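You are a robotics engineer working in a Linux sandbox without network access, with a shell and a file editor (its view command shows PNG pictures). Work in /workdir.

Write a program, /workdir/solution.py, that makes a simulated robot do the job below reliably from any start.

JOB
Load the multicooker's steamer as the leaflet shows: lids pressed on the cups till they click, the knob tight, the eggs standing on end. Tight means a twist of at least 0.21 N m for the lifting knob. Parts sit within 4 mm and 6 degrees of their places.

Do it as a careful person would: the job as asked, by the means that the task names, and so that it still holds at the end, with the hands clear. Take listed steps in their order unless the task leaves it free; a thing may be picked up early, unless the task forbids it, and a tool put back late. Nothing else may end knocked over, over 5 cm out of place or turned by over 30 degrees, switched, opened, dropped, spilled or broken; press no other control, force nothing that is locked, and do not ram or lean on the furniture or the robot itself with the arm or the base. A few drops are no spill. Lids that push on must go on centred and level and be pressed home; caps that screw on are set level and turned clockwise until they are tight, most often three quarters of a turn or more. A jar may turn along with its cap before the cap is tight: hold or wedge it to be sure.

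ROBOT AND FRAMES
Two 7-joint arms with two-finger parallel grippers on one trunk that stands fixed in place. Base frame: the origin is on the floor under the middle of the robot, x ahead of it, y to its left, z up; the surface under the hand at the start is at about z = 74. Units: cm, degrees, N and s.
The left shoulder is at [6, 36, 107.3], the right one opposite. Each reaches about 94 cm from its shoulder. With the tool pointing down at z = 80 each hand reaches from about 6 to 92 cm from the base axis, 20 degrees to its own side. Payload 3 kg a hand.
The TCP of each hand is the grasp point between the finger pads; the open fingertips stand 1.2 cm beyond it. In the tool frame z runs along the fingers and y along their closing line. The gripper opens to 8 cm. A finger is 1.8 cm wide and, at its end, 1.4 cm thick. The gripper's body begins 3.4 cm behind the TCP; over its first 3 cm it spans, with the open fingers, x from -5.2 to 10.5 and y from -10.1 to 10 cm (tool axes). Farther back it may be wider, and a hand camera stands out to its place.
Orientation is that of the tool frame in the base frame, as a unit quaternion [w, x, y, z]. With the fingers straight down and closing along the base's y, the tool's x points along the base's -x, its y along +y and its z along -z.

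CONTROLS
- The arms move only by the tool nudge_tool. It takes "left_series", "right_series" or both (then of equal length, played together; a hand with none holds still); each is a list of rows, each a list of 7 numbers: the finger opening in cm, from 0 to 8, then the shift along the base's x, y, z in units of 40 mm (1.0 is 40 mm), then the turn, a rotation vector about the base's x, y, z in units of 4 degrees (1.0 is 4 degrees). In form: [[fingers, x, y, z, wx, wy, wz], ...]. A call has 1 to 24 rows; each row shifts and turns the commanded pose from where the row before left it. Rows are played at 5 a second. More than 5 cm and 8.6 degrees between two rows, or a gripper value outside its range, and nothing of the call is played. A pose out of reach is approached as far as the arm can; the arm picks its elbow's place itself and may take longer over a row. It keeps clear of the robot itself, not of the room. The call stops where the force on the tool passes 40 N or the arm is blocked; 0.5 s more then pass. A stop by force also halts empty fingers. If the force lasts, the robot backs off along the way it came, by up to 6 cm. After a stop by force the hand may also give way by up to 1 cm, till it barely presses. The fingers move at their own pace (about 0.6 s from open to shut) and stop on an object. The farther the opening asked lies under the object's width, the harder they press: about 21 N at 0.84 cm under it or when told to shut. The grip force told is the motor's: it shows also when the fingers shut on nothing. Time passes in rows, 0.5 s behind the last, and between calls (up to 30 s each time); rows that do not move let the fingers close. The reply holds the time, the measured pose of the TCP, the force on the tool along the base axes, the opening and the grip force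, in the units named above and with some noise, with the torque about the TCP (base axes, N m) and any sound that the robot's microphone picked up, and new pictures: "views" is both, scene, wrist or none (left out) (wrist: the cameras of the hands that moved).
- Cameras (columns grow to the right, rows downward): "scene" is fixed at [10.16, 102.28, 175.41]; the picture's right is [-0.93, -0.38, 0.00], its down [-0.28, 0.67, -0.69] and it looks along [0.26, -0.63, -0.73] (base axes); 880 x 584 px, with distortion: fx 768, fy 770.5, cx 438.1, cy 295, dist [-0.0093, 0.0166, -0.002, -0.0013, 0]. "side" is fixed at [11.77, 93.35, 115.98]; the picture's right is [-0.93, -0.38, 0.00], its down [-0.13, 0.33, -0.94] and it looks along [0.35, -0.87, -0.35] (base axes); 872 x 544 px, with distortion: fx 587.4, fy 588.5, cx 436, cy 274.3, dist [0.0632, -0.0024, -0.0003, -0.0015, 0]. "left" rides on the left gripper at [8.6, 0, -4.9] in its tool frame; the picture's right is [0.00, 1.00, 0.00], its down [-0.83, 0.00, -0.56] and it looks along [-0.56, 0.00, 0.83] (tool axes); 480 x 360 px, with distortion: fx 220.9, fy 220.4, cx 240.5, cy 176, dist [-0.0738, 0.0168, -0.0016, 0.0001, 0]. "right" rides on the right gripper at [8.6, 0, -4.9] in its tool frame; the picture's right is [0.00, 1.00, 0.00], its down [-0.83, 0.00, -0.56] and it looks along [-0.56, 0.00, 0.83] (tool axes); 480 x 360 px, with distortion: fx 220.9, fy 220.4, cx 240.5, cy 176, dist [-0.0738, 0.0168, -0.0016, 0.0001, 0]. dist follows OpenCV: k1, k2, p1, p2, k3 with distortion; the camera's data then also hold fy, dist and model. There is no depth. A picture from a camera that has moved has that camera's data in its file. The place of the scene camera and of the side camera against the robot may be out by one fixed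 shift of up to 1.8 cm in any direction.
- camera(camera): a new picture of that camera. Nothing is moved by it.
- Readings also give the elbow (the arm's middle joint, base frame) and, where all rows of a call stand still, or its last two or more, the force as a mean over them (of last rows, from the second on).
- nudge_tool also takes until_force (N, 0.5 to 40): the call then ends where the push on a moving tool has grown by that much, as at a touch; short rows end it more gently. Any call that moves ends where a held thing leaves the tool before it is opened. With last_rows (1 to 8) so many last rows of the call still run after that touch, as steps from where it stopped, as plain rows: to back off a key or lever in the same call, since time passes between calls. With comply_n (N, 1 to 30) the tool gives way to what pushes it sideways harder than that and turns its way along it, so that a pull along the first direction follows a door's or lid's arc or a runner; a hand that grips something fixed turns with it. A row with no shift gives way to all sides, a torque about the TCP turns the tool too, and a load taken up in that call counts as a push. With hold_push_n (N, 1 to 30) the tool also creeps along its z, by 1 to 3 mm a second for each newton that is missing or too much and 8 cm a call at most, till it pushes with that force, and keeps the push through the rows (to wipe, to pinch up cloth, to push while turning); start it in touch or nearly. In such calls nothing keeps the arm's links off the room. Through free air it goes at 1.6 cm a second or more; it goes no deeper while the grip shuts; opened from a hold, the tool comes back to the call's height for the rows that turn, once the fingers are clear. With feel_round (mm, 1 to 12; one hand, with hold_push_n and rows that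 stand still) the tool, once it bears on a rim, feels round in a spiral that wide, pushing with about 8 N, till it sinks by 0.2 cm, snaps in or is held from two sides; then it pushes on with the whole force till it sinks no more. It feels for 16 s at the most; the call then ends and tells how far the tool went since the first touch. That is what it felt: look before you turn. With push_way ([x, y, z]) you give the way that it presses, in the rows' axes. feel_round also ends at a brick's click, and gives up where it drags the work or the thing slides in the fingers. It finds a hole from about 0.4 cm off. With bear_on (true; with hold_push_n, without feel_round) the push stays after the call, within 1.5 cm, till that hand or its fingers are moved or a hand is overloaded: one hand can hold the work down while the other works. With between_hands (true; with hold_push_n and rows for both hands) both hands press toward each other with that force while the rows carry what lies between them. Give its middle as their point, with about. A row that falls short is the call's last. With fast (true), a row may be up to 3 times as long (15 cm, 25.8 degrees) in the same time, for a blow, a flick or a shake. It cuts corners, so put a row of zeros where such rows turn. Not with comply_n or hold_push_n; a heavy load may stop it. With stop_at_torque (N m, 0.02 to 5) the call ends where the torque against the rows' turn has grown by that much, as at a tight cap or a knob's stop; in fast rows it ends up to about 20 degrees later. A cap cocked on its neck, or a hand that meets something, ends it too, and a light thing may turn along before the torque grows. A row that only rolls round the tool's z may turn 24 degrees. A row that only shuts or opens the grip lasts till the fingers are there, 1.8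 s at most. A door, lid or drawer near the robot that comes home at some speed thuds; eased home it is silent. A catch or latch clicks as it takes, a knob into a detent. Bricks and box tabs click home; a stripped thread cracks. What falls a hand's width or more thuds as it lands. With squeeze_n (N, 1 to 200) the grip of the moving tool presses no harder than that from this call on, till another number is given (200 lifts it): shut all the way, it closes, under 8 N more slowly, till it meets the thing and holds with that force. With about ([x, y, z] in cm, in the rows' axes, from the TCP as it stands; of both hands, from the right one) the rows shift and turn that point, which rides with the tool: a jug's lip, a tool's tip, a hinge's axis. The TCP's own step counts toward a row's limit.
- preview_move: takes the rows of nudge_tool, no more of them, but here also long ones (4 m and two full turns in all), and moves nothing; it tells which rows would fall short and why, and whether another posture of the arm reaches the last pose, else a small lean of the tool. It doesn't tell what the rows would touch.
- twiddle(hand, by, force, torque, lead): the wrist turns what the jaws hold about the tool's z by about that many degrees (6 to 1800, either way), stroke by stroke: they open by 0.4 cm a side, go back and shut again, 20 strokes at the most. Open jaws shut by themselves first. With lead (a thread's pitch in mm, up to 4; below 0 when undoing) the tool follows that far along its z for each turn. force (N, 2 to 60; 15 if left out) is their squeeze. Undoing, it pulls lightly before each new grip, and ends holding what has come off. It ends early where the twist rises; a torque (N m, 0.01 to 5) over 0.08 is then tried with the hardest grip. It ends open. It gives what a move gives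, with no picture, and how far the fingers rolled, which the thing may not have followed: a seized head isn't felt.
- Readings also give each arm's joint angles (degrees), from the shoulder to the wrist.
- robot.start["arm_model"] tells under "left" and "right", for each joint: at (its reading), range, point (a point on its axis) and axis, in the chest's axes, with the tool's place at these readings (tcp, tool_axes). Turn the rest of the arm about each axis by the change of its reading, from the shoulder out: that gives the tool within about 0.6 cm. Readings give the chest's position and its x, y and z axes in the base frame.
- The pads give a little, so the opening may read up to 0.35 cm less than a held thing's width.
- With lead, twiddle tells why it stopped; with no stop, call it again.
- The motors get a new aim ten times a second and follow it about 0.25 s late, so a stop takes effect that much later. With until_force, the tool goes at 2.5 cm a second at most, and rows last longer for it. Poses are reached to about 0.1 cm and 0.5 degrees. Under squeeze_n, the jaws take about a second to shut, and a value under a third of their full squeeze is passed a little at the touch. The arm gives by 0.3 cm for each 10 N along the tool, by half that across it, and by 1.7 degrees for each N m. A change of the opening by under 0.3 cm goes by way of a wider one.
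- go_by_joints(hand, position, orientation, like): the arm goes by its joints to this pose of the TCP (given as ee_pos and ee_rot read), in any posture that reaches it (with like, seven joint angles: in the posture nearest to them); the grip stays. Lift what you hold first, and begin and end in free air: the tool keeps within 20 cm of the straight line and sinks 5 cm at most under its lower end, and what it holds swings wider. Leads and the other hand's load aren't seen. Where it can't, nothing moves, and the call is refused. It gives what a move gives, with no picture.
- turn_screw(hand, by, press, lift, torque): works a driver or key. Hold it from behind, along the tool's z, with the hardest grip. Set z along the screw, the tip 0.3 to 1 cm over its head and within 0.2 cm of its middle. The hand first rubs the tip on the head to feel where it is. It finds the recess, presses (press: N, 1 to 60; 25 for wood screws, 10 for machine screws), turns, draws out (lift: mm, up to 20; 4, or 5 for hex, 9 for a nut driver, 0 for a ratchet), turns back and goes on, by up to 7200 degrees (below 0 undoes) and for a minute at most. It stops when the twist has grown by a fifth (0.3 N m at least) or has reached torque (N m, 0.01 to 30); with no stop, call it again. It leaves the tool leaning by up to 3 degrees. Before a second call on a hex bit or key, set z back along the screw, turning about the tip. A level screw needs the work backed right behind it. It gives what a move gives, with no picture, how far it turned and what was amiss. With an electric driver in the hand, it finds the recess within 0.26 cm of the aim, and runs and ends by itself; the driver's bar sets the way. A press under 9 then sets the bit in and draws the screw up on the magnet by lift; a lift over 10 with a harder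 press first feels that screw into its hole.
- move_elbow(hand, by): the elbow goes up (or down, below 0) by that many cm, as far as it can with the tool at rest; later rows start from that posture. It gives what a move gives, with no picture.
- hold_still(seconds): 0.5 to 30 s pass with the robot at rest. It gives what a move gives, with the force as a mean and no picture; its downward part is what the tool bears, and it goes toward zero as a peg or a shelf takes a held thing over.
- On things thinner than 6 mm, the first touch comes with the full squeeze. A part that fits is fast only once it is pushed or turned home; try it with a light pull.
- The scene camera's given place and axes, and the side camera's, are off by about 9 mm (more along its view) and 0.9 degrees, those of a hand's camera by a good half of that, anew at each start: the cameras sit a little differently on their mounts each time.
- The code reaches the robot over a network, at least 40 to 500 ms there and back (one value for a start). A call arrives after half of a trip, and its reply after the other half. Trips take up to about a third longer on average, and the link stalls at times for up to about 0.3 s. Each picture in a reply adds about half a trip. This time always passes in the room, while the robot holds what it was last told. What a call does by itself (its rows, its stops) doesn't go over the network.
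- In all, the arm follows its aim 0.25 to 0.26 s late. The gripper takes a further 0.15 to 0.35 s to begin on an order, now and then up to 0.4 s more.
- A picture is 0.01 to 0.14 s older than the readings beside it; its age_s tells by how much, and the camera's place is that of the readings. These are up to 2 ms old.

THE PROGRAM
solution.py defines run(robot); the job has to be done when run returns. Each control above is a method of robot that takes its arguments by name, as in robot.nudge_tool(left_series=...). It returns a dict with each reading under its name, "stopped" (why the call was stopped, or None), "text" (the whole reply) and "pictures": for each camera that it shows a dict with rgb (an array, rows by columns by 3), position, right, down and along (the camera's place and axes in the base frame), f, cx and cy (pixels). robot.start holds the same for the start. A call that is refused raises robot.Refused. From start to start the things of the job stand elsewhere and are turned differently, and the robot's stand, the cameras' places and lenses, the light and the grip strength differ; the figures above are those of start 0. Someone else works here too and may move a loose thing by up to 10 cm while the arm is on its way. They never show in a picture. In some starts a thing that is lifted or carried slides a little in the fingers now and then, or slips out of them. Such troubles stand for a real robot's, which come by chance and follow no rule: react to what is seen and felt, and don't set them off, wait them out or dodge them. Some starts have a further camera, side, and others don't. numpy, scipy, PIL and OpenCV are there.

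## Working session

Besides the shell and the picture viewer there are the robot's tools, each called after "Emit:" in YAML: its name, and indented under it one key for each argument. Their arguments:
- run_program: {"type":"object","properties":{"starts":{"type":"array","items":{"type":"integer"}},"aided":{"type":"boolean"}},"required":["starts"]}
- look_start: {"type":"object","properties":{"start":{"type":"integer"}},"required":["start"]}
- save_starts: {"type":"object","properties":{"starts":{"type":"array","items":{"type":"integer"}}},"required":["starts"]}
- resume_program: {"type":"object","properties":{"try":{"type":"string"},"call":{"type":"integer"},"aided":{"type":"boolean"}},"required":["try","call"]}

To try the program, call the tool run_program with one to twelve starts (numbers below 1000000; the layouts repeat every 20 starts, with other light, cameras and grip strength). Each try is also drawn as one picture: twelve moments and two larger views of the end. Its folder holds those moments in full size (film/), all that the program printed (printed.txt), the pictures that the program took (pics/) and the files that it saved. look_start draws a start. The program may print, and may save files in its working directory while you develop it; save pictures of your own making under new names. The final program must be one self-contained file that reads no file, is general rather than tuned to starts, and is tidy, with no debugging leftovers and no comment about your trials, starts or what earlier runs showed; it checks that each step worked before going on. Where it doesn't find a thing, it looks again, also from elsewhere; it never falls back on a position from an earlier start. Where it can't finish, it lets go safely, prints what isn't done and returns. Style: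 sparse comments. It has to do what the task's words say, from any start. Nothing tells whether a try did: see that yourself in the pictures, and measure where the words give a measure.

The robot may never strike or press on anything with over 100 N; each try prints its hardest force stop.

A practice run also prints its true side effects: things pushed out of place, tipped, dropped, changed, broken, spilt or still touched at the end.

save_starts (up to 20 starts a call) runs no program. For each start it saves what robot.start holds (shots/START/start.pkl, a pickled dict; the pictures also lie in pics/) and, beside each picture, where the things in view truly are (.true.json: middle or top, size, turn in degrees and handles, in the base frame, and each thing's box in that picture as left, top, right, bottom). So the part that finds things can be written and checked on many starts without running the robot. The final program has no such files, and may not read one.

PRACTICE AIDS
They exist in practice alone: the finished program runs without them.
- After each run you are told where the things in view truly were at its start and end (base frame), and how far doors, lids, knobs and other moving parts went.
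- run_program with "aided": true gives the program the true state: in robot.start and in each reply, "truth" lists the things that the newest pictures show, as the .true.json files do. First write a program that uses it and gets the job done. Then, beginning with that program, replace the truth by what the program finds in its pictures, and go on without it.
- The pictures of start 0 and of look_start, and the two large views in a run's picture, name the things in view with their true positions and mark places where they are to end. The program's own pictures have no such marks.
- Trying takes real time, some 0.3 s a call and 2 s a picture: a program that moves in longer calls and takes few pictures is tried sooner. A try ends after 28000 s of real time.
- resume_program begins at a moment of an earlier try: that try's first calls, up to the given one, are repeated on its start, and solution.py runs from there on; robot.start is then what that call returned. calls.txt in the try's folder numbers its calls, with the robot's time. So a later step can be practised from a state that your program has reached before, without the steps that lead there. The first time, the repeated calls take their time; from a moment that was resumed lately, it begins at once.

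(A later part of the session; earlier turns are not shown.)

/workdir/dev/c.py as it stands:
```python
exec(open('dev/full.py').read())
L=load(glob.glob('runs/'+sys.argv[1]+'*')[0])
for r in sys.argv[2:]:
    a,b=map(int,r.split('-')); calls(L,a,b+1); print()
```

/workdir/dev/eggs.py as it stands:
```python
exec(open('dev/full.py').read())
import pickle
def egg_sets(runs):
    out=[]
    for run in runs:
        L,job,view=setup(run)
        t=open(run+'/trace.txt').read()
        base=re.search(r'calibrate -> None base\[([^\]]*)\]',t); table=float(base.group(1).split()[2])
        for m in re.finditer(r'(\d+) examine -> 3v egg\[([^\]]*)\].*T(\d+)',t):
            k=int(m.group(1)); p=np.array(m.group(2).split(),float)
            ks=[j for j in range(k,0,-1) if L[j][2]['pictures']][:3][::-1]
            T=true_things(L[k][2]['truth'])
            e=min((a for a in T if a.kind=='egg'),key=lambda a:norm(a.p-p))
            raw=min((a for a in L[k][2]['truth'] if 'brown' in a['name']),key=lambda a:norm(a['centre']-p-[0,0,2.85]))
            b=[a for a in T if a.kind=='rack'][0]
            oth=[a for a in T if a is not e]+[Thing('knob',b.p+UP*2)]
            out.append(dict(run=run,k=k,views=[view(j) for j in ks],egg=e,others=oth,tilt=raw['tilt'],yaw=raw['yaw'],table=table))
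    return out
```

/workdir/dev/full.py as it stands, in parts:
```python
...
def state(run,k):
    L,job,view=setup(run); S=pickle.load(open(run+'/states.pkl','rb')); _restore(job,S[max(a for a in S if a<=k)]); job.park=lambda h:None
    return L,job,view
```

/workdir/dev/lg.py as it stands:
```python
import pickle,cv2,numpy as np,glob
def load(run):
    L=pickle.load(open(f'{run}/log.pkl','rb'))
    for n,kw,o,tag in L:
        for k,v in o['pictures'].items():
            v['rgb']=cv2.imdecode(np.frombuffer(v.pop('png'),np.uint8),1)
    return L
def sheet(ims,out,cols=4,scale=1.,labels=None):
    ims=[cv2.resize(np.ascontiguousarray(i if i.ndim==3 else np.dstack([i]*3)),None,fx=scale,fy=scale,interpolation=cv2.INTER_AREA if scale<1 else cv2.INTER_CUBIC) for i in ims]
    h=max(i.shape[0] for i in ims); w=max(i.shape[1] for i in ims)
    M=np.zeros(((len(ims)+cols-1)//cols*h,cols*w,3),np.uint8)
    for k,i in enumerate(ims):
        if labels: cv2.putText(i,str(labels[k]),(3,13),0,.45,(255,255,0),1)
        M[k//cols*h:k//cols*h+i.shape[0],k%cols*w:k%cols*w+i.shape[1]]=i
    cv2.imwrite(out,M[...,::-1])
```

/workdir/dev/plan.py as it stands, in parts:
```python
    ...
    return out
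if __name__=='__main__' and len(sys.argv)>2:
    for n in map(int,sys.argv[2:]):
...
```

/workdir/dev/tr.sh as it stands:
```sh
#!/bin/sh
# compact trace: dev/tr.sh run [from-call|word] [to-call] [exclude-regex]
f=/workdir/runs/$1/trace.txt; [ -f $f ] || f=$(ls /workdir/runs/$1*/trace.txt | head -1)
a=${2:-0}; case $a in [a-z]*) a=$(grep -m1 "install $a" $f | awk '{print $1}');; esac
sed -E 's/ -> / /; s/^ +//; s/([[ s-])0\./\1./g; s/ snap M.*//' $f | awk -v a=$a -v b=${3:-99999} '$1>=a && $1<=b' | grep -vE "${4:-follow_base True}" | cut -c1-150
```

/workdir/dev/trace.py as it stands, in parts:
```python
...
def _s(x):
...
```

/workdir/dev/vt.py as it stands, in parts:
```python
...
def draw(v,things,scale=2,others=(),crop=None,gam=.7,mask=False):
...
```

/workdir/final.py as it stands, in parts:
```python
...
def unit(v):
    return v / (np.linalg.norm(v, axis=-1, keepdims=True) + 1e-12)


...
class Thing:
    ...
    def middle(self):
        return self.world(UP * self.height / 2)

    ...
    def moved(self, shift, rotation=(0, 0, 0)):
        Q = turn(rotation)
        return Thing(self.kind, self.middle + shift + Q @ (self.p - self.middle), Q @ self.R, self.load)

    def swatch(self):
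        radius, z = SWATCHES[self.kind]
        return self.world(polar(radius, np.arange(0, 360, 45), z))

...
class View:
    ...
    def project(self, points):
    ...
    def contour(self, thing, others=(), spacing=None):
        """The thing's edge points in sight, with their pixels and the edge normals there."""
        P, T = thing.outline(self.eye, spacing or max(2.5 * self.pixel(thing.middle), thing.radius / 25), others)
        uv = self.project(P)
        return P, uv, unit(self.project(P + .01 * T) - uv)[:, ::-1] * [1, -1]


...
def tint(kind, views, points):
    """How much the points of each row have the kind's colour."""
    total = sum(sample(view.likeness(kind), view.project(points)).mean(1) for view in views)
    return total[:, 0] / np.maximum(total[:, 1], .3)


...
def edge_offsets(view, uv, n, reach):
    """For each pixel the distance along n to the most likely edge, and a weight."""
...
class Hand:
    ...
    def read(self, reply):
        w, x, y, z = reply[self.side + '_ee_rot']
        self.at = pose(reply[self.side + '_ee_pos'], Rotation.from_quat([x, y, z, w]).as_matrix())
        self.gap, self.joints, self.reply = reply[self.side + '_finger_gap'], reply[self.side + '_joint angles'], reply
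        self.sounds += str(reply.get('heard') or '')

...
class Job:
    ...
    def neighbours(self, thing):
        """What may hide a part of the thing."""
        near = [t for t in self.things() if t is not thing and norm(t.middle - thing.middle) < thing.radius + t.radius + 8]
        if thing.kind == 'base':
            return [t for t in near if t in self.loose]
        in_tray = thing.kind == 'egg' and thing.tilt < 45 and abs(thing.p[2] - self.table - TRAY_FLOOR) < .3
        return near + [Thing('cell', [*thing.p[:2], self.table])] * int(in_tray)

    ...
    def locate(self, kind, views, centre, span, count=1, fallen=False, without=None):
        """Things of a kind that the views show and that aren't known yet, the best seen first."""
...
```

```bash
cd /workdir && dev/tr.sh 022_start10 egg | grep -E "install|route|pick|check_grip|seat|examine|spot|inspect" | cut -c1-130
```

```text
245 examine 1v knob[63.31 15.27 84.34] t1.0 s.56 off[-.02 -.01 .05]
245 install egg 808s
248 route Plan(4.9 left egg grasp<66 -12 78 y-50 p0> release<69 17 85 y-13 p0>)
251 spot egg[66.39 -12.46 74.56] s.83 ERR[.09 -.06 -.10] T0
255 pick egg[-.07 -.02 3.37] t179.6 gap 4.33
258 check_grip egg[-.07 -.02 3.30] t179.6 ERR[.07 .01 -.05] T0
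261 seat True off[.04 -.05 .06]  M-.01
264 examine 1v egg[69.29 17.14 81.28] t0.1 s.79 off[-.00 .03 .04] ERR[-.01 .04 -.08] T0
268 examine 3v egg[69.15 17.08 81.42] t2.7 s.85 off[-.03 .05 .17] ERR[-.04 .06 .05] T0
268 install egg 874s
269 route Plan(7.8 left egg grasp<65 -19 78 y-50 p-15> release<65 21 85 y-73 p-15>)
271 spot egg[65.20 -19.26 74.56] s.83 ERR[.10 -.16 -.10] T0
276 pick egg[.90 -.00 3.39] t165.3 gap 4.34
281 check_grip egg[.91 .01 3.20] t165.3 ERR[.02 -.03 .06] T0
285 seat True off[.00 .05 .17]  M-.04
288 examine 1v egg[64.71 21.34 81.34] t0.7 s.80 off[-.01 -.01 .09] ERR[.03 -.09 -.02] T0
295 examine 3v egg[64.65 21.38 81.44] t1.3 s.84 off[-.03 .08 .20] ERR[.02 .00 .08] T0
295 install egg 946s
298 route Plan(5.7 right egg grasp<73 -14 78 y60 p-8> release<68 11 85 y107 p-8>)
301 spot egg[72.97 -13.64 74.56] s.73 ERR[-.03 -.04 -.10] T0
309 pick egg[.49 .02 3.36] t172.2 gap 4.35
312 check_grip egg[.47 .04 3.33] t172.2 ERR[-.06 .00 -.08] T0
316 seat True off[-.01 -.06 .04]  M-.01
319 examine 1v egg[67.84 11.08 81.27] t0.2 s.77 off[-.01 -.04 .03] ERR[-.06 -.01 -.09] T0
324 examine 3v egg[67.86 11.07 81.25] t1.4 s.82 off[-.02 .00 .01] ERR[-.06 .03 -.11] T0
324 install egg 1015s
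325 route Plan(5.7 right egg grasp<72 -20 78 y0 p-8> release<59 20 85 y-13 p-8>)
327 spot egg[71.74 -20.30 74.56] s.71 ERR[.04 .00 -.10] T0
332 pick egg[.54 -.01 3.37] t171.9 gap 4.34
336 check_grip egg[.55 .01 3.36] t171.8 ERR[-.00 -.00 -.16] T0
340 seat True off[.05 .05 -.01]  M0.00
343 examine 1v egg[58.79 19.61 81.25] t0.5 s.75 off[.03 .07 .01] ERR[-.00 .03 -.11] T0
350 examine 3v egg[58.76 19.55 81.21] t1.3 s.81 off[.04 .03 -.03] ERR[.01 -.00 -.15] T0
350 install egg 1082s
354 route Plan(4.2 right egg grasp<64 -26 78 y20 p-8> release<62 9 85 y47 p-8>)
356 spot egg[63.88 -25.72 74.56] s.84 ERR[-.02 .08 -.10] T0
360 pick egg[.51 .01 3.34] t172.0 gap 4.28
364 check_grip egg[.49 .03 3.30] t172.0 ERR[-.01 .06 -.12] T0
369 seat True off[-.04 -.01 .01]  M-.01
372 examine 1v egg[61.87 9.28 81.27] t0.3 s.79 off[-.04 -.01 .02] ERR[-.01 -.01 -.09] T1
376 examine 3v egg[61.78 9.26 81.21] t2.6 s.80 off[-.03 .01 -.03] ERR[.00 .01 -.15] T1
376 install egg 1153s
377 route Plan(11.2 right egg grasp<65 -43 77 y0 p0> release<57 14 85 y17 p0>)
384 spot egg[62.88 -44.15 75.57] t79.3 s.79 ERR[.00 .01 -.10] T80
384 pick False gap 5.99 cpu3
385 route Plan(23.5 right egg grasp<66 -43 76 y20 p44> release<64 -26 78 y20 p-35>) cpu7
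391 spot egg[62.80 -44.17 75.65] t80.4 s.79 ERR[-.07 -.01 -.08] T80 cpu3
399 pick egg[1.94 -.01 2.84] t144.8 gap 4.36 cpu4
402 check_grip egg[1.91 .00 2.71] t144.8 ERR[-.11 -.04 -.14] T4
406 seat True off[.06 -.02 -.04]  M-.03
409 route Plan(12.1 right egg grasp<64 -26 78 y20 p0> release<57 14 85 y17 p0>)
411 spot egg[63.93 -25.73 74.56] s.85 ERR[.03 -.03 -.10] T5
415 pick egg[.05 .01 3.44] t179.7 gap 4.32
419 check_grip egg[.08 .03 3.42] t179.7 ERR[-.08 -.02 -.13] T4
422 seat True off[.01 .03 .02]  M-.01
425 examine 1v egg[57.45 13.54 81.27] s.71 off[.06 .02 .02] ERR[.05 .04 -.09] T5
429 examine 3v egg[57.27 13.68 81.27] t3.8 s.76 off[.04 .06 .02] ERR[.03 .08 -.10] T5
429 inspect 
434 examine 2v egg[69.23 17.07 81.21] t1.1 s.78 off[.02 -.05 -.03] ERR[-.05 -.08 -.15] T0
434 examine 2v egg[64.72 21.42 81.25] t0.8 s.79 off[.05 -.01 .01] ERR[.03 -.02 -.11] T0
434 examine 2v egg[67.85 11.02 81.27] t1.4 s.73 off[-.04 -.05 .03] ERR[.01 -.02 -.09] T0
434 examine 2v egg[58.75 19.54 81.24] t1.3 s.79 off[.03 .02 -.01] ERR[-.00 -.02 -.12] T0
434 examine 2v egg[61.86 9.28 81.23] t0.7 s.80 off[-.04 -.01 -.02] ERR[-.01 -.01 -.13] T1
434 examine 2v egg[57.15 13.54 81.24] t5.7 s.83 off[.04 .03 -.02] ERR[.03 .05 -.13] T5
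```

```bash
cd /workdir && python3 dev/c.py 022_start13 252-272 | cut -c1-200; python3 dev/c.py 022_start13 311-324| cut -c1-200; grep -h "screw_on" runs/0{17,18,19,20,21,22}*/trace.txt; cat dev/t22.py
```

```text
252 719s nudge r 16 g0.0 [-5.02  9.92  2.1 ] {} -> [33.54 -7.41 91.65] y57.0 gap 3.1 F [ 0.6  0.5 -1.1]  
253 720s nudge r 1 g0.0 [0. 0. 0.] {'views': 'wrist'} -> [33.54 -7.42 91.64] y57.0 gap 3.1 F [-0.27  0.19 -0.65]  
254 722s nudge r 4 g0.0 [-0.07  0.01 -2.28] {} -> [33.29 -7.42 89.39] y57.0 gap 3.1 F [0.1 0.3 0.4]  
255 723s nudge r 3 g0.0 [ 0.18  0.01 -0.03] {} -> [33.55 -7.35 89.27] y57.0 gap 3.1 F [ 0.   0.  -0.4]  
256 725s nudge r 15 g0.0 [-0.08 -0.06 -1.41] {'until_force': 3} -> [33.6  -7.42 88.87] y57.0 gap 3.1 F [-0.6  0.  -0.2] stopped in row 6 (right hand): the force on the tool changed 
257 727s nudge r 11 g0.0 [-0.13  0.01 -1.01] {'until_force': 3} -> [33.56 -7.4  88.83] y57.0 gap 3.1 F [ 0.5 -0.3  0.5] stopped in row 3 (right hand): the force on the tool changed 
258 728s nudge r 4 g0.0 [0.   0.   2.03] {} -> [33.56 -7.39 90.86] y57.0 gap 3.1 F [ 0.   0.7 -0.3]  
259 730s nudge r 3 g0.0 [-0.09 -0.02  0.5 ] {} -> [33.58 -7.39 91.31] y57.0 gap 3.1 F [ 0.1  0.4 -0.9]  
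260 731s nudge r 1 g0.0 [0. 0. 0.] {'views': 'wrist'} -> [33.57 -7.39 91.3 ] y57.0 gap 3.1 F [-0.05  0.28 -0.32]  
261 733s nudge r 4 g0.0 [-0.09 -0.01 -1.95] {} -> [33.35 -7.4  89.37] y57.0 gap 3.1 F [-0.5  1.  -0.8]  
262 734s nudge r 3 g0.0 [ 0.13 -0.   -0.02] {} -> [33.56 -7.43 89.35] y56.5 gap 3.1 F [-0.6  0.4 -0.4]  
263 737s nudge r 16 g0.0 [-0.08  0.03 -1.5 ] {'until_force': 3} -> [33.51 -7.43 88.8 ] y56.5 gap 3.1 F [ 0.   0.1 -0.1] stopped in row 8 (right hand): the force on the tool changed 
264 738s nudge r 10 g0.0 [-0.03  0.03 -0.95] {'until_force': 3} -> [33.55 -7.48 88.83] y56.8 gap 3.1 F [-1.4 -0.6  0.8] stopped in row 3 (right hand): the force on the tool changed 
265 740s nudge r 4 g0.0 [0.   0.   2.02] {} -> [33.43 -7.55 90.74] y56.8 gap 3.1 F [-0.1  0.3 -1. ]  
266 741s nudge r 3 g0.0 [0.05 0.15 0.61] {} -> [33.46 -7.39 91.42] y56.9 gap 3.1 F [-0.5 -0.5  0.6]  
267 742s nudge r 1 g0.0 [0. 0. 0.] {'views': 'wrist'} -> [33.46 -7.4  91.41] y56.7 gap 3.1 F [-0.31 -0.01 -0.14]  
268 744s nudge r 4 g0.0 [ 0.03  0.   -2.07] {} -> [33.57 -7.18 89.22] y57.2 gap 3.1 F [-0.6 -0.3  0.3]  
269 746s nudge r 3 g0.0 [-0.08 -0.22  0.12] {} -> [33.55 -7.32 89.36] y56.8 gap 3.1 F [ 0.2  0.  -0.1]  
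270 748s nudge r 16 g0.0 [-0.06 -0.08 -1.52] {'until_force': 3} -> [33.55 -7.52 88.82] y56.8 gap 3.1 F [-0.1 -0.5 -0.5] stopped in row 9 (right hand): the force on the tool changed 
271 750s nudge r 10 g0.0 [-0.06  0.12 -0.98] {'until_force': 3} -> [33.56 -7.49 88.8 ] y56.8 gap 3.1 F [-0.8  0.  -0.6] stopped in row 2 (right hand): the force on the tool changed 
272 751s nudge r 4 g0.0 [0.   0.   2.04] {} -> [33.6  -7.5  90.84] y56.8 gap 3.1 F [ 0.1 -0.3  0.2]  

311 909s nudge r 17 g0.0 [-4.02 10.97  2.1 ] {} -> [33.5  -7.42 91.42] y57.0 gap 3.07 F [-0.1 -0.3  0.5]  
312 910s nudge r 1 g0.0 [0. 0. 0.] {'views': 'wrist'} -> [33.51 -7.43 91.42] y57.0 gap 3.07 F [ 0.17  0.19 -0.19]  
313 912s nudge r 4 g0.0 [-0.01  0.09 -1.95] {} -> [33.67 -7.37 89.56] y57.0 gap 3.07 F [-1.   0.2 -0.5]  
314 914s nudge r 3 g0.0 [-0.17  0.03 -0.09] {} -> [33.36 -7.31 89.45] y57.1 gap 3.07 F [-0.3 -0.6  0.2]  
315 915s nudge r 3 g0.0 [ 0.14 -0.03  0.02] {} -> [33.55 -7.34 89.44] y56.5 gap 3.07 F [ 0.9  0.3 -0.8]  
316 918s nudge r 15 g0.0 [-0.05 -0.   -1.47] {'until_force': 3} -> [33.51 -7.42 88.66] y57.0 gap 3.07 F [-1.3  1.1  1.6] stopped in row 10 (right hand): the force on the tool change 
317 988s twidd r 1 g0.0 [0 0 0] {'by': 1080, 'force': 15, 'lead': 1.0, 'torque': 0.26} -> [33.5  -7.32 88.38] y-93.8 gap 4.82 F [ 0.05 -0.03  0.16]  
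318 1057s twidd r 1 g0.0 [0 0 0] {'by': 1080, 'force': 15, 'lead': 1.0, 'torque': 0.26} -> [33.5  -7.43 88.09] y-94.0 gap 4.82 F [ 0.21 -0.05 -0.97]  
319 1105s twidd r 1 g0.0 [0 0 0] {'by': 1080, 'force': 15, 'lead': 1.0, 'torque': 0.26} -> [33.46 -7.44 88.02] y91.6 gap 4.8 F [ 0.07 -0.02 -0.13] the twist at the wrist rose to the torque asked for 
320 1106s nudge r 1 g4.8 [0. 0. 0.] {} -> [33.46 -7.44 88.02] y91.6 gap 4.8 F [-0.23  0.09 -0.32]  
321 1108s nudge r 6 g4.8 [0. 0. 0.] {} -> [33.56 -7.45 88.03] y56.7 gap 4.8 F [ 0.6  0.1 -0.6]  
322 1110s nudge r 2 g0.0 [0. 0. 0.] {'squeeze_n': 200} -> [33.48 -7.41 88.02] y57.0 gap 3.09 F [-2.27  0.53  0.45]  
323 1111s nudge r 15 g0.0 [0. 0. 0.] {'stop_at_torque': 0.24} -> [33.48 -7.41 88.02] y56.5 gap 3.09 F [-0.5 -0.6 -0.3] stopped in row 2 (right hand): the torque grew by the amount 
324 1113s nudge r 2 g3.9 [0. 0. 0.] {'squeeze_n': 200} -> [33.48 -7.41 88.02] y57.0 gap 3.89 F [-0.17  0.04  0.09]  

 242 screw_on -> True off[-0.03 -0.12 0.13] snap M-0.07
 250 screw_on -> True off[-0.13 -0.34 0.14] snap M-0.16
 274 screw_on -> True off[0.02 0.01 0.57] snap M-0.08
 248 screw_on -> True off[0.06 -0.12 0.58] snap M-0.04
 265 screw_on -> True off[-0.07 0.08 0.08]  M-0.13
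 246 screw_on -> True off[-0.23 0.17 0.22]  M-0.11
 287 screw_on -> True off[-0.02 -0.07 0.21]  M-0.18
 247 screw_on -> True off[0.06 -0.04 0.47]  M-0.18
 242 screw_on -> True off[-0.16 -0.26 -0.08]  M-0.18
 259 screw_on -> True off[-0.18 0.09 0.12]  M-0.15
 257 screw_on -> False off[0.09 0.01 0.97]  M-0.02
 264 screw_on -> False off[0.07 -0.08 0.98]  M-0.01
 271 screw_on -> False off[0.07 -0.09 0.96]  M-0.01
 323 screw_on -> True off[-0.02 -0.07 0.05]  M-0.12
 251 screw_on -> True off[0.06 -0.03 0.20]  M-0.13
exec(open('dev/eggs.py').read())
S=egg_sets(['runs/019_start0','runs/019_start1','runs/019_start10','runs/019_start12'])
for s in S:
    e=Thing('egg',s['egg'].middle-UP*(2.85-s['table']+74))
    out=[]
    for V in (s['views'],s['views'][:1],s['views'][1:]):
        f=fit(e,V,[.2,.2,.2,20,20,0],s['others'],reaches=(4,3,2,1.5,1.5,1.5,1.5))
        out.append('%4.1f %s'%(f.tilt,np.degrees(f.R[:2,2]).round(0)))
    f=fit(e,s['views'],[.2,.2,.2,20,20,0],s['others'],reaches=(4,3,2,1.5,1.5,1.5,1.5))
    print(s['run'][-7:],s['k'],'T',s['tilt'],*out,f.middle-e.middle,'s%.2f'%f.score,sep=' | ')
```

```bash
cd /workdir && grep -n -B14 -A32 "RAISED" runs/022_start15/trace.txt | grep -v "follow_base -> True" | sed -E 's/^[0-9]+[-:] *//' | cut -c1-140 | tail -52
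```

```text
117 examine -> 1v lid[76.14 9.12 77.97] t0.4 s0.73 off[-0.02 0.00 -0.03] ERR[0.04 0.02 -0.08] T0
117 install lid 351s
118 route -> Plan(3.1 left lid grasp<43 -2 76 y-60 p0> release<73 16 80 y41 p0>)
121 spot -> lid[42.91 -1.79 73.90] s0.74 ERR[0.01 0.01 -0.05] T0
125 pick -> lid[0.03 0.00 2.27] t180.0 gap 1.64
129 check_grip -> lid[0.03 -0.01 2.26] t180.0 ERR[0.03 0.06 -0.02] T0
132 press_lid -> True off[0.02 -0.03 -0.08] snap M-0.01
135 examine -> 1v lid[73.39 16.44 77.96] t0.1 s0.73 off[0.03 -0.05 -0.04] ERR[-0.01 0.03 -0.09] T0
135 install lid 396s
138 take_posture -> left
139 route -> Plan(3.4 right lid grasp<52 -15 76 y10 p0> release<69 6 80 y31 p0>)
141 spot -> lid[52.44 -14.69 73.90] s0.74
144 pick RAISED Mishap('the lid is not between the fingers')
147 route -> Plan(3.4 right lid grasp<52 -15 76 y10 p0> release<69 6 80 y31 p0>)
149 locate -> lid x1 lid[46.41 -22.41 73.90] s0.70
149 spot -> lid[46.41 -22.41 73.90] s0.70
149 pick -> False gap 4.02
151 route -> Plan(3.3 left lid grasp<43 -13 76 y-60 p0> release<69 6 80 y-89 p0>)
154 spot -> lid[42.94 -13.52 73.90] s0.75 ERR[0.04 -0.02 -0.05] T0
158 pick -> lid[-0.04 -0.00 2.32] t179.7 gap 1.64
162 check_grip -> lid[-0.06 -0.00 2.30] t179.7 ERR[-0.04 -0.03 -0.11] T0
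167 press_lid -> True off[-0.01 -0.07 -0.07] snap M-0.01
170 examine -> 1v lid[68.77 6.27 77.95] t0.6 s0.77 off[-0.05 -0.02 -0.05] ERR[-0.03 -0.04 -0.10] T0
170 install lid 475s
173 route -> Plan(4.5 right lid grasp<46 -22 76 y40 p-8> release<66 14 80 y11 p-8>)
175 spot -> lid[46.39 -22.35 73.90] s0.76
179 pick -> lid[0.25 -0.01 2.40] t172.0 gap 1.59
183 check_grip -> lid[0.23 0.00 2.43] t171.9
186 press_lid -> True off[0.04 -0.00 -0.14] snap M0.00
189 examine -> 1v lid[65.87 13.71 77.93] t0.9 s0.74 off[-0.04 0.02 -0.07]
189 install sleeve 525s
192 take_posture -> right
193 route -> Plan(2.1 left sleeve grasp<52 56 80 y10 p0> release<71 11 82 y-29 p0>)
195 spot -> sleeve[51.45 55.90 73.90] s0.67 ERR[-0.05 -0.00 -0.10] T0
199 pick -> sleeve[-0.01 -0.01 6.28] t179.8 gap 2.46
204 check_grip -> sleeve[-0.06 0.00 6.30] t179.9 ERR[0.03 0.02 -0.09] T0
209 slide_on -> True off[0.01 0.02 -0.19]  M-0.04
212 examine -> 1v sleeve[71.12 11.37 75.48] t0.3 s0.65 off[0.07 -0.02 -0.02] ERR[0.04 -0.03 -0.12] T0
212 install rack 587s
```

```bash
cd /workdir && dev/tr.sh 022_start15 egg | grep -vE "take_posture" | cut -c1-130 | sed -n 1,70p; cat dev/eggs.py
```

```text
254 examine 1v knob[70.97 11.38 84.29] t0.4 s.56 off[-.06 .03 -.00]
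254 install egg 846s
255 route Plan(4.0 left egg grasp<62 -7 78 y-50 p0> release<75 16 85 y21 p0>) cpu3
257 spot egg[61.79 -7.48 74.57] s.80 ERR[-.01 .02 -.09] T0
262 pick egg[.05 -.00 3.37] t179.8 gap 4.32
266 check_grip egg[.01 -.00 3.38] t179.7 ERR[-.01 .03 -.10] T0
270 seat True off[-.01 -.01 -.01]  M0.02
273 examine 1v egg[74.92 16.18 81.24] t0.3 s.74 off[.01 -.03 -.01] ERR[.00 -.01 -.12] T0
277 examine 3v egg[74.94 16.16 81.24] t0.9 s.78 off[.01 -.05 -.01] ERR[.00 -.02 -.12] T0
277 install egg 905s
278 route Plan(4.6 left egg grasp<68 -8 78 y-60 p-8> release<69 17 85 y-39 p-8>)
280 spot egg[68.62 -7.82 74.57] s.71 ERR[.02 -.02 -.09] T0
285 pick egg[.43 -.01 3.28] t172.2 gap 4.35
289 check_grip egg[.41 -.00 3.30] t172.3 ERR[-.02 .03 -.12] T0
293 seat True off[.03 .00 -.03]  M-.03
296 examine 1v egg[68.79 17.14 81.25] t0.3 s.75 off[.04 -.00 .00] ERR[.00 .06 -.11] T0
303 examine 3v egg[68.63 16.93 81.20] t4.8 s.79 off[.04 -.06 -.06] ERR[.00 -.00 -.17] T0
304 route Plan(7.3 left egg grasp<69 17 85 y-36 p-7> release<69 17 85 y-39 p-8>)
310 locate egg x1 egg[69.32 15.49 82.52] t40.7 s.62 ERR[-.13 .12 .48] T0 cpu5
310 spot egg[68.65 16.98 81.20] t3.8 s.81 ERR[-.00 -.00 -.17] T0 cpu5
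315 pick egg[.49 .01 3.32] t171.6 gap 4.33 cpu6
317 check_grip egg[.47 .00 3.33] t171.7 ERR[.06 -.04 -.16] T5
321 seat True off[.04 -.13 -.02]  M-.01
324 examine 1v egg[68.78 17.07 81.27] t0.1 s.75 off[.01 -.10 .02] ERR[-.02 -.04 -.09] T5
331 examine 3v egg[68.76 16.96 81.25] t1.7 s.78 off[.00 -.12 .00] ERR[-.03 -.06 -.11] T5
331 install egg 1049s
332 route Plan(4.3 left egg grasp<61 -14 78 y-50 p0> release<77 10 85 y-39 p0>)
335 spot egg[61.46 -14.28 74.57] s.79 ERR[.06 .02 -.09] T0
339 pick egg[.05 .02 3.40] t179.5 gap 4.29
342 check_grip egg[-.01 .02 3.41] t179.6 ERR[-.04 -.04 -.07] T0
346 seat True off[-.01 -.04 .01]  M-.03
349 examine 1v egg[77.15 10.41 81.23] t0.2 s.77 off[-.00 -.03 -.01] ERR[-.05 .02 -.13] T1
354 examine 3v egg[77.18 10.35 81.24] t1.0 s.81 off[.02 -.05 -.01] ERR[-.03 -.00 -.12] T1
354 install egg 1110s
357 route Plan(4.8 right egg grasp<68 -15 78 y70 p-8> release<65 12 85 y21 p-8>)
360 spot egg[68.21 -14.63 74.57] s.76 ERR[.01 -.03 -.09] T0
366 pick egg[.42 .01 3.40] t172.1 gap 4.34
369 check_grip egg[.40 .02 3.42] t172.2 ERR[-.05 .01 -.12] T0
373 seat True off[.04 .00 -.03]  M0.00
376 examine 1v egg[64.89 12.29 81.25] t0.5 s.76 off[-.00 -.01 .00] ERR[-.01 .01 -.11] T0
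380 examine 3v egg[64.78 12.29 81.16] t2.9 s.80 off[.03 .00 -.09] ERR[.02 .02 -.20] T0
380 install egg 1179s
381 route Plan(5.3 right egg grasp<68 -21 78 y20 p-8> release<73 6 85 y81 p-8>)
383 spot egg[67.84 -21.41 74.57] s.72 ERR[-.06 -.01 -.09] T0
389 pick egg[.48 -.00 3.45] t172.1 gap 4.34
392 check_grip egg[.46 .01 3.47] t172.1 ERR[-.03 .03 -.11] T0
395 seat True off[.01 -.03 -.02]  M0.03
398 examine 1v egg[73.27 5.60 81.24] t0.4 s.71 off[.02 -.01 -.01] ERR[-.01 -.00 -.12] T0
403 examine 3v egg[73.18 5.63 81.29] t1.8 s.77 off[-.01 -.02 .04] ERR[-.04 -.01 -.07] T0
403 install egg 1236s
404 route Plan(11.6 right egg grasp<61 -21 78 y30 p0> release<67 7 85 y51 p0>)
407 spot egg[61.03 -21.03 74.57] s.83 ERR[-.07 -.03 -.09] T0
412 pick egg[.02 -.01 3.44] t179.6 gap 4.31
415 check_grip egg[.00 -.00 3.46] t179.6 ERR[-.03 -.04 -.17] T0
418 seat True off[-.00 -.05 -.06]  M-.03
421 examine 1v egg[67.11 6.51 81.23] t0.1 s.72 off[-.03 -.04 -.02] ERR[-.09 .00 -.13] T0
426 examine 3v egg[67.18 6.53 81.18] t0.5 s.73 off[.01 -.01 -.06] ERR[-.04 .04 -.18] T0
426 inspect 
430 examine 2v egg[74.99 16.25 81.25] t2.2 s.78 off[-.01 -.00 .00] ERR[-.01 .02 -.11] T0
430 examine 2v egg[68.91 17.21 81.26] t3.8 s.79 off[-.01 -.07 .00] ERR[-.04 -.01 -.11] T5
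430 examine 2v egg[77.30 10.45 81.26] t2.5 s.82 off[.02 .02 .01] ERR[-.03 .07 -.11] T1
430 examine 2v egg[64.92 12.35 81.24] t0.7 s.81 off[.02 -.00 -.00] ERR[.01 .02 -.12] T0
430 examine 2v egg[73.29 5.43 81.24] t3.3 s.79 off[.03 -.01 -.01] ERR[.00 -.00 -.13] T0
430 examine 2v egg[67.18 6.44 81.20] t2.2 s.80 off[.02 .01 -.05] ERR[-.03 .05 -.16] T0
430 finish 
exec(open('dev/full.py').read())
import pickle
def egg_sets(runs):
    out=[]
    for run in runs:
        L,job,view=setup(run)
        t=open(run+'/trace.txt').read()
        base=re.search(r'calibrate -> None base\[([^\]]*)\]',t); table=float(base.group(1).split()[2])
        for m in re.finditer(r'(\d+) examine -> 3v egg\[([^\]]*)\].*T(\d+)',t):
            k=int(m.group(1)); p=np.array(m.group(2).split(),float)
            ks=[j for j in range(k,0,-1) if L[j][2]['pictures']][:3][::-1]
            T=true_things(L[k][2]['truth'])
            e=min((a for a in T if a.kind=='egg'),key=lambda a:norm(a.p-p))
            raw=min((a for a in L[k][2]['truth'] if 'brown' in a['name']),key=lambda a:norm(a['centre']-p-[0,0,2.85]))
            b=[a for a in T if a.kind=='rack'][0]
            oth=[a for a in T if a is not e]+[Thing('knob',b.p+UP*2)]
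            out.append(dict(run=run,k=k,views=[view(j) for j in ks],egg=e,others=oth,tilt=raw['tilt'],yaw=raw['yaw'],table=table))
    return out
```

```bash
cd /workdir && sed -n '/^KIND=/,$p' dev/vt.py | head -50; cat > dev/t30.py <<'E'
exec(open('dev/eggs.py').read())
S=egg_sets(['runs/022_start15'])
s=S[1]
e=Thing('egg',s['egg'].middle-UP*(2.85-s['table']+74))
f=fit(e,s['views'],[.2,.2,.2,20,20,0],s['others'],reaches=(4,3,2,1.5,1.5,1.5,1.5))
print(f.tilt)
ims=[]
for v in s['views']:
    im=v.rgb.astype(np.uint8); c=v.project(e.middle[None])[0].round().astype(int); r=70; Z=4
    im=cv2.copyMakeBorder(im,r,r,r,r,cv2.BORDER_CONSTANT)[c[1]:c[1]+2*r,c[0]:c[0]+2*r]
    im=cv2.resize(im,None,fx=Z,fy=Z,interpolation=cv2.INTER_CUBIC)
    P,uv,n=v.contour(f,s['others']); off,w=edge_offsets(v,uv,n,1.5)
    for u,o,ww,nn in zip(uv,off,w,n):
        a=((u-c+r+.5)*Z); b=a+nn*o*Z*5
        cv2.circle(im,tuple(a.astype(int)),2,(0,255,0) if ww>.3 else (255,0,0),-1); cv2.line(im,tuple(a.astype(int)),tuple(b.astype(int)),(0,0,255),1)
    ims.append(im); print(v.eye-e.middle)
from PIL import Image
Image.fromarray(np.hstack(ims)).save('view/e30.png')
E
python3 dev/t30.py
```

```text
KIND={'steamer base':'base','pudding cup':'cup','spacer sleeve':'sleeve','egg rack':'rack','brown egg':'egg','cup lid':'lid'}
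def true_things(T):
    out=[]
    for t in T:
        k=KIND.get(t['name'])
        if k:
            a=Thing(k,[0,0,0],spin(t['yaw'])@turn([0,t['tilt'],0])); out.append(a.moved(np.array(t['centre'])-a.middle))
    return out
def draw(v,things,scale=2,others=(),crop=None,gam=.7,mask=False):
    im=(255*(v.rgb/255)**gam)
    if mask: im=im*(.6+.4*v.clear[...,None])+(1-v.clear[...,None])*[60,0,0]
    im=cv2.resize(im.clip(0,255).astype(np.uint8),None,fx=scale,fy=scale,interpolation=cv2.INTER_CUBIC)
    for t in things:
        P,uv,n=v.contour(t,[o for o in others if o is not t])
        for u in uv:
            if abs(u).max()<2000: cv2.circle(im,tuple(int(round(a*16)) for a in (u+.5)*scale-.5),8,(0,255,0),-1,cv2.LINE_8,4)
    if crop is not None:
        c=(v.project(np.array(crop[0],float))*scale).astype(int); w=crop[1]
        im=np.pad(im,((w,w),(w,w),(0,0))); c=np.clip(c,0,[480*scale,360*scale]).astype(int); im=im[c[1]:c[1]+2*w,c[0]:c[0]+2*w]
    return im
RUNS=sorted(glob.glob('runs/01[34]_*'))
5.159637421776448
[-7.76  6.85 12.58]
[-3.86 -3.75 14.19]
[-3.84  8.21 12.41]
```

View /workdir/view/e30.png

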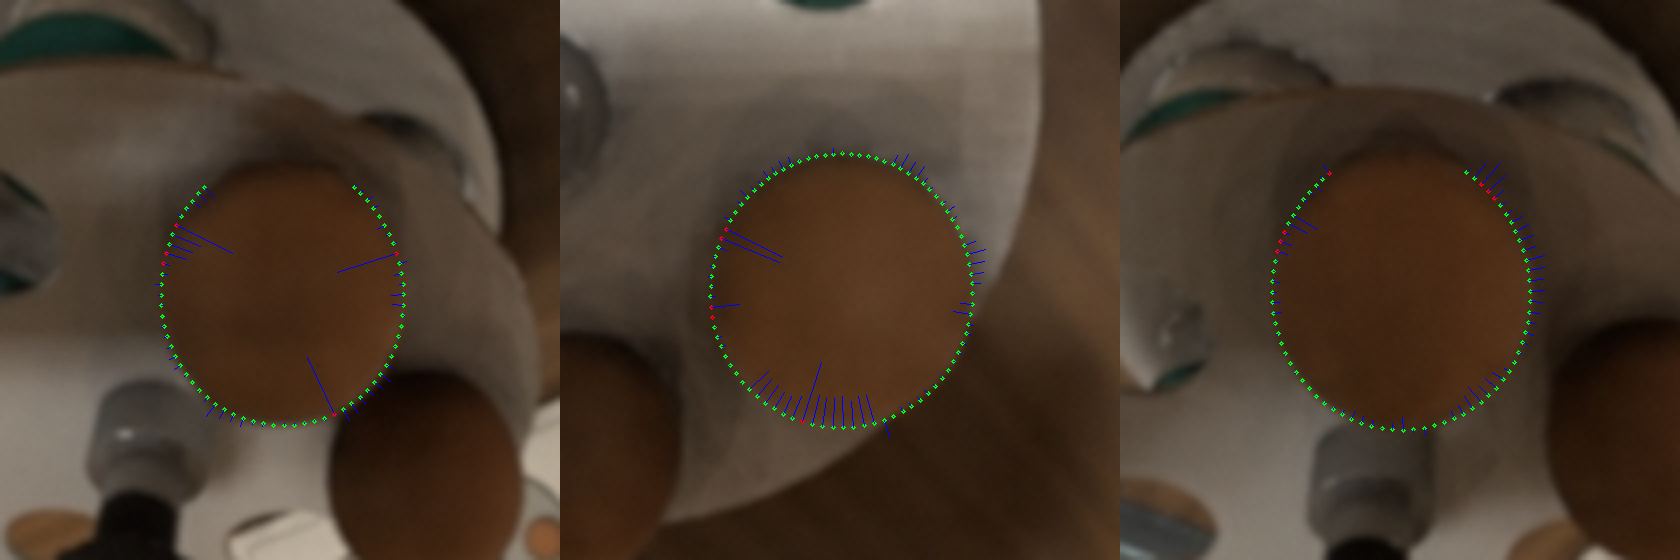

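```bash
cd /workdir && cat > dev/t31.py <<'E'
exec(open('dev/eggs.py').read())
import os
S=egg_sets(['runs/019_start0','runs/019_start1','runs/019_start10','runs/019_start12']+['runs/022_start%d'%k for k in (10,12,13,15)])
def fit2(thing, views, slack, others=(), reaches=(4,3,2,1.5,1.5,1.5,1.5), own=1., scale=0., wmin=.6):
    frame=np.eye(3); nv=len(views); N=6+3*nv
    slack, x, now = np.array(slack, float), np.zeros(N), thing
    for reach in reaches:
        rows, misses, weights = [], [], []
        for k,view in enumerate(views):
            P, uv, n = view.contour(now, others)
            if len(P):
                c=view.project(now.middle[None])[0]
                extra=np.zeros((len(P),3*nv)); extra[:,3*k:3*k+2]=n*own; extra[:,3*k+2]=((uv-c)*n).sum(1)*scale
                offset, weight = edge_offsets(view, uv+n*(extra@x[6:])[:,None], n, reach)
                pull = np.stack([((view.project(P + .01 * axis) - uv) * n).sum(1) / .01 for axis in frame.T], 1)
                rows.append(np.c_[np.c_[pull, np.radians(np.cross((P - now.middle) @ frame, pull))] * slack,extra])
                misses.append(offset); weights.append(weight / 4)
        J, miss, weight = np.vstack(rows), np.concatenate(misses), np.concatenate(weights)
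        step = np.zeros(N)
        for width in np.geomspace(reach, wmin, 6):
            w = weight / (1 + ((miss - J @ step) / width) ** 2)
            step = np.linalg.solve(J.T @ (J * w[:, None]) + np.eye(N), J.T @ (miss * w) - x)
        x += step
        now = thing.moved(frame @ (x[:6] * slack)[:3], frame @ (x[:6] * slack)[3:])
    return now
if __name__=='__main__':
  R=[]
  for s in S:
    e=Thing('egg',s['egg'].middle-UP*(2.85-s['table']+74))
    th=[np.degrees(np.arccos(unit(v.eye-e.middle)[2])) for v in s['views']]
    r=[fit2(e,s['views'],[.2,.2,.2,20,20,0],s['others'],**k).tilt for k in (dict(own=0),dict(own=1),dict(own=1,scale=.01),dict(own=1,scale=.01,wmin=.3),dict(own=0,wmin=.3))]
    R.append([s['tilt']]+r)
    print(s['run'][5:],s['k'],'T',s['tilt'],np.round(th),np.round(r,1))
  R=np.array(R); print(np.sqrt(((R[:,1:]-R[:,:1])**2).mean(0)), np.abs(R[:,1:]-R[:,:1]).max(0))
E
python3 dev/t31.py
```

```text
019_start0 267 T 0 [34. 55. 56.] [1.5 0.8 0.8 0.9 1.5]
019_start0 316 T 9 [34. 55. 55.] [10.  10.1  9.8  9.9  9.9]
019_start0 343 T 6 [29. 56. 56.] [6.2 5.7 5.8 5.8 6.2]
019_start0 365 T 0 [38. 56. 46.] [1.7 1.6 1.5 1.6 1.5]
019_start0 390 T 0 [34. 56. 55.] [2.2 0.9 1.2 1.1 2.2]
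019_start0 411 T 0 [38. 56. 56.] [1.1 1.2 1.1 1.  1.1]
019_start0 433 T 1 [34. 55. 55.] [0.7 0.7 0.8 0.9 0.8]
019_start1 277 T 0 [33. 54. 54.] [0.5 0.8 0.7 0.7 0.5]
019_start1 302 T 0 [32. 53. 55.] [1.8 1.  0.8 0.9 2. ]
019_start1 325 T 0 [33. 54. 54.] [0.5 0.2 0.2 0.2 0.7]
019_start1 349 T 6 [28. 54. 55.] [6.5 6.6 6.4 6.2 6.2]
019_start1 377 T 10 [54. 54. 54.] [9.1 9.  9.1 9.  9.1]
019_start1 405 T 3 [32. 54. 55.] [4.3 3.7 3.6 3.6 4.2]
019_start1 432 T 0 [33. 54. 54.] [1.3 1.3 1.1 1.2 1.4]
019_start1 456 T 0 [33. 54. 54.] [0.7 0.2 0.3 0.4 0.9]
019_start10 302 T 0 [31. 52. 53.] [0.6 0.7 1.  0.8 0.6]
019_start10 329 T 1 [39. 53. 52.] [1.7 1.6 1.3 1.2 1.4]
019_start12 274 T 1 [35. 56. 56.] [0.6 0.7 0.5 0.8 0.8]
019_start12 298 T 1 [42. 56. 56.] [0.3 0.  0.3 0.1 0.3]
019_start12 324 T 7 [39. 55. 56.] [6.  5.9 5.8 5.5 5.7]
019_start12 368 T 0 [38. 56. 56.] [1.4 2.2 1.9 1.6 0.9]
019_start12 397 T 8 [39. 56. 56.] [6.1 5.5 6.1 5.6 6.1]
019_start12 420 T 4 [48. 57. 57.] [3.7 3.5 3.5 3.5 3.8]
019_start12 451 T 5 [40. 56. 56.] [4.4 4.4 4.6 4.2 4.2]
019_start12 487 T 1 [49. 57. 57.] [0.1 0.2 0.2 0.1 0.1]
019_start12 528 T 5 [35. 56. 56.] [4.  3.7 3.7 3.8 4.4]
022_start10 268 T 0 [32. 17. 18.] [2.7 2.3 1.9 2.2 2.7]
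022_start10 295 T 0 [39. 32. 53.] [1.4 1.2 1.  1.  1.5]
022_start10 324 T 0 [37. 55. 45.] [1.4 1.3 1.  1.  1.3]
022_start10 350 T 0 [37. 35. 55.] [1.3 1.3 1.3 1.2 0.8]
022_start10 376 T 1 [38. 34. 34.] [2.8 1.8 1.6 1.6 2.9]
022_start10 429 T 5 [33. 35. 34.] [3.8 2.7 2.4 2.7 3.7]
022_start12 284 T 0 [39. 56. 56.] [0.9 0.8 0.6 0.6 0.8]
022_start12 310 T 0 [43. 36. 56.] [3.3 3.  2.8 3.1 3.6]
022_start12 355 T 0 [39. 56. 46.] [2.4 2.3 2.  1.9 2.1]
022_start12 384 T 0 [49. 56. 67.] [0.8 0.5 0.3 0.4 0.9]
022_start12 409 T 0 [49. 56. 56.] [1.2 1.3 1.3 1.3 1.1]
022_start12 436 T 3 [39. 57. 56.] [3.1 3.  2.9 2.9 3.2]
022_start13 350 T 0 [34. 19. 35.] [1.3 1.4 1.  0.7 1.3]
022_start13 374 T 0 [34. 35. 20.] [1.  0.3 0.1 0.2 1. ]
022_start13 401 T 0 [31. 31. 17.] [1.1 0.5 0.5 0.5 0.8]
022_start13 428 T 0 [34. 33. 55.] [0.9 0.6 0.5 0.6 1. ]
022_start13 452 T 0 [30. 33. 31.] [0.9 0.6 0.5 0.4 0.8]
022_start13 482 T 0 [33. 20. 35.] [1.1 1.9 1.8 1.7 0.9]
022_start15 277 T 0 [35. 36. 35.] [1.4 1.4 1.3 1.2 1.2]
022_start15 303 T 0 [39. 21. 36.] [5.2 3.2 3.2 3.5 5.3]
022_start15 331 T 5 [39. 21. 36.] [1.7 2.4 2.6 2.2 2.3]
022_start15 354 T 1 [35. 36. 36.] [1.3 0.8 0.2 0.7 1.7]
022_start15 380 T 0 [36. 34. 33.] [2.8 2.5 2.4 2.  2.7]
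022_start15 403 T 0 [36. 53. 34.] [1.1 1.  0.6 0.7 1.2]
022_start15 426 T 0 [32. 33. 54.] [0.8 0.9 0.6 0.8 1.2]
[1.56 1.38 1.27 1.29 1.54] [5.16 3.23 3.25 3.51 5.26]
```

```bash
cd /workdir && cat dev/ed.py && cat > dev/t32.py <<'E'
exec(open('dev/full.py').read())
L,job,view=state('runs/022_start13',288)
job.loose=[t for t in job.loose if t.kind!='knob']
ks=[j for j in range(285,289) if L[j][2]['pictures']]; V=[view(k) for k in ks]; print(ks)
t0=time.time()
F=job.locate('knob',V,np.array([39.16,-22.51,76.3]),16,6,True); print(time.time()-t0)
ims=[]
for f in F:
    o=job.neighbours(f)
    print(_s(f),['%d/%d'%(len(v.contour(f,o)[0]),len(v.contour(f)[0])) for v in V], tint('knob',V,f.swatch()[None]))
    ims.append(np.vstack([draw(v,[f],3,o,crop=(f.middle,120)) for v in V]))
from PIL import Image
Image.fromarray(np.hstack(ims)).save('view/e32.png')
E
python3 dev/t32.py
```

```text
def sub(p,*pairs):
    s=open(p).read()
    for a,b in zip(pairs[::2],pairs[1::2]):
        assert s.count(a)==1,(s.count(a),a)
        s=s.replace(a,b)
    open(p,'w').write(s)
def between(p,a,b):
    s=open(p).read(); i=s.index(a); return s[i:s.index(b,i)]
A,B,C,D='src/a_head.py','src/b_vision.py','src/c_motion.py','src/d_job.py'
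[286, 288]
74.49140238761902
knob[39.17 -22.38 74.00] s0.66 ['60/60', '66/66'] [0.94]
knob[24.03 -4.73 76.38] t71.0 s0.63 ['0/65', '3/52'] [0.42]
knob[25.86 -6.83 74.84] t72.1 s0.61 ['0/64', '1/48'] [0.39]
knob[40.53 -6.60 74.83] t72.0 s0.52 ['0/64', '2/48'] [0.56]
```

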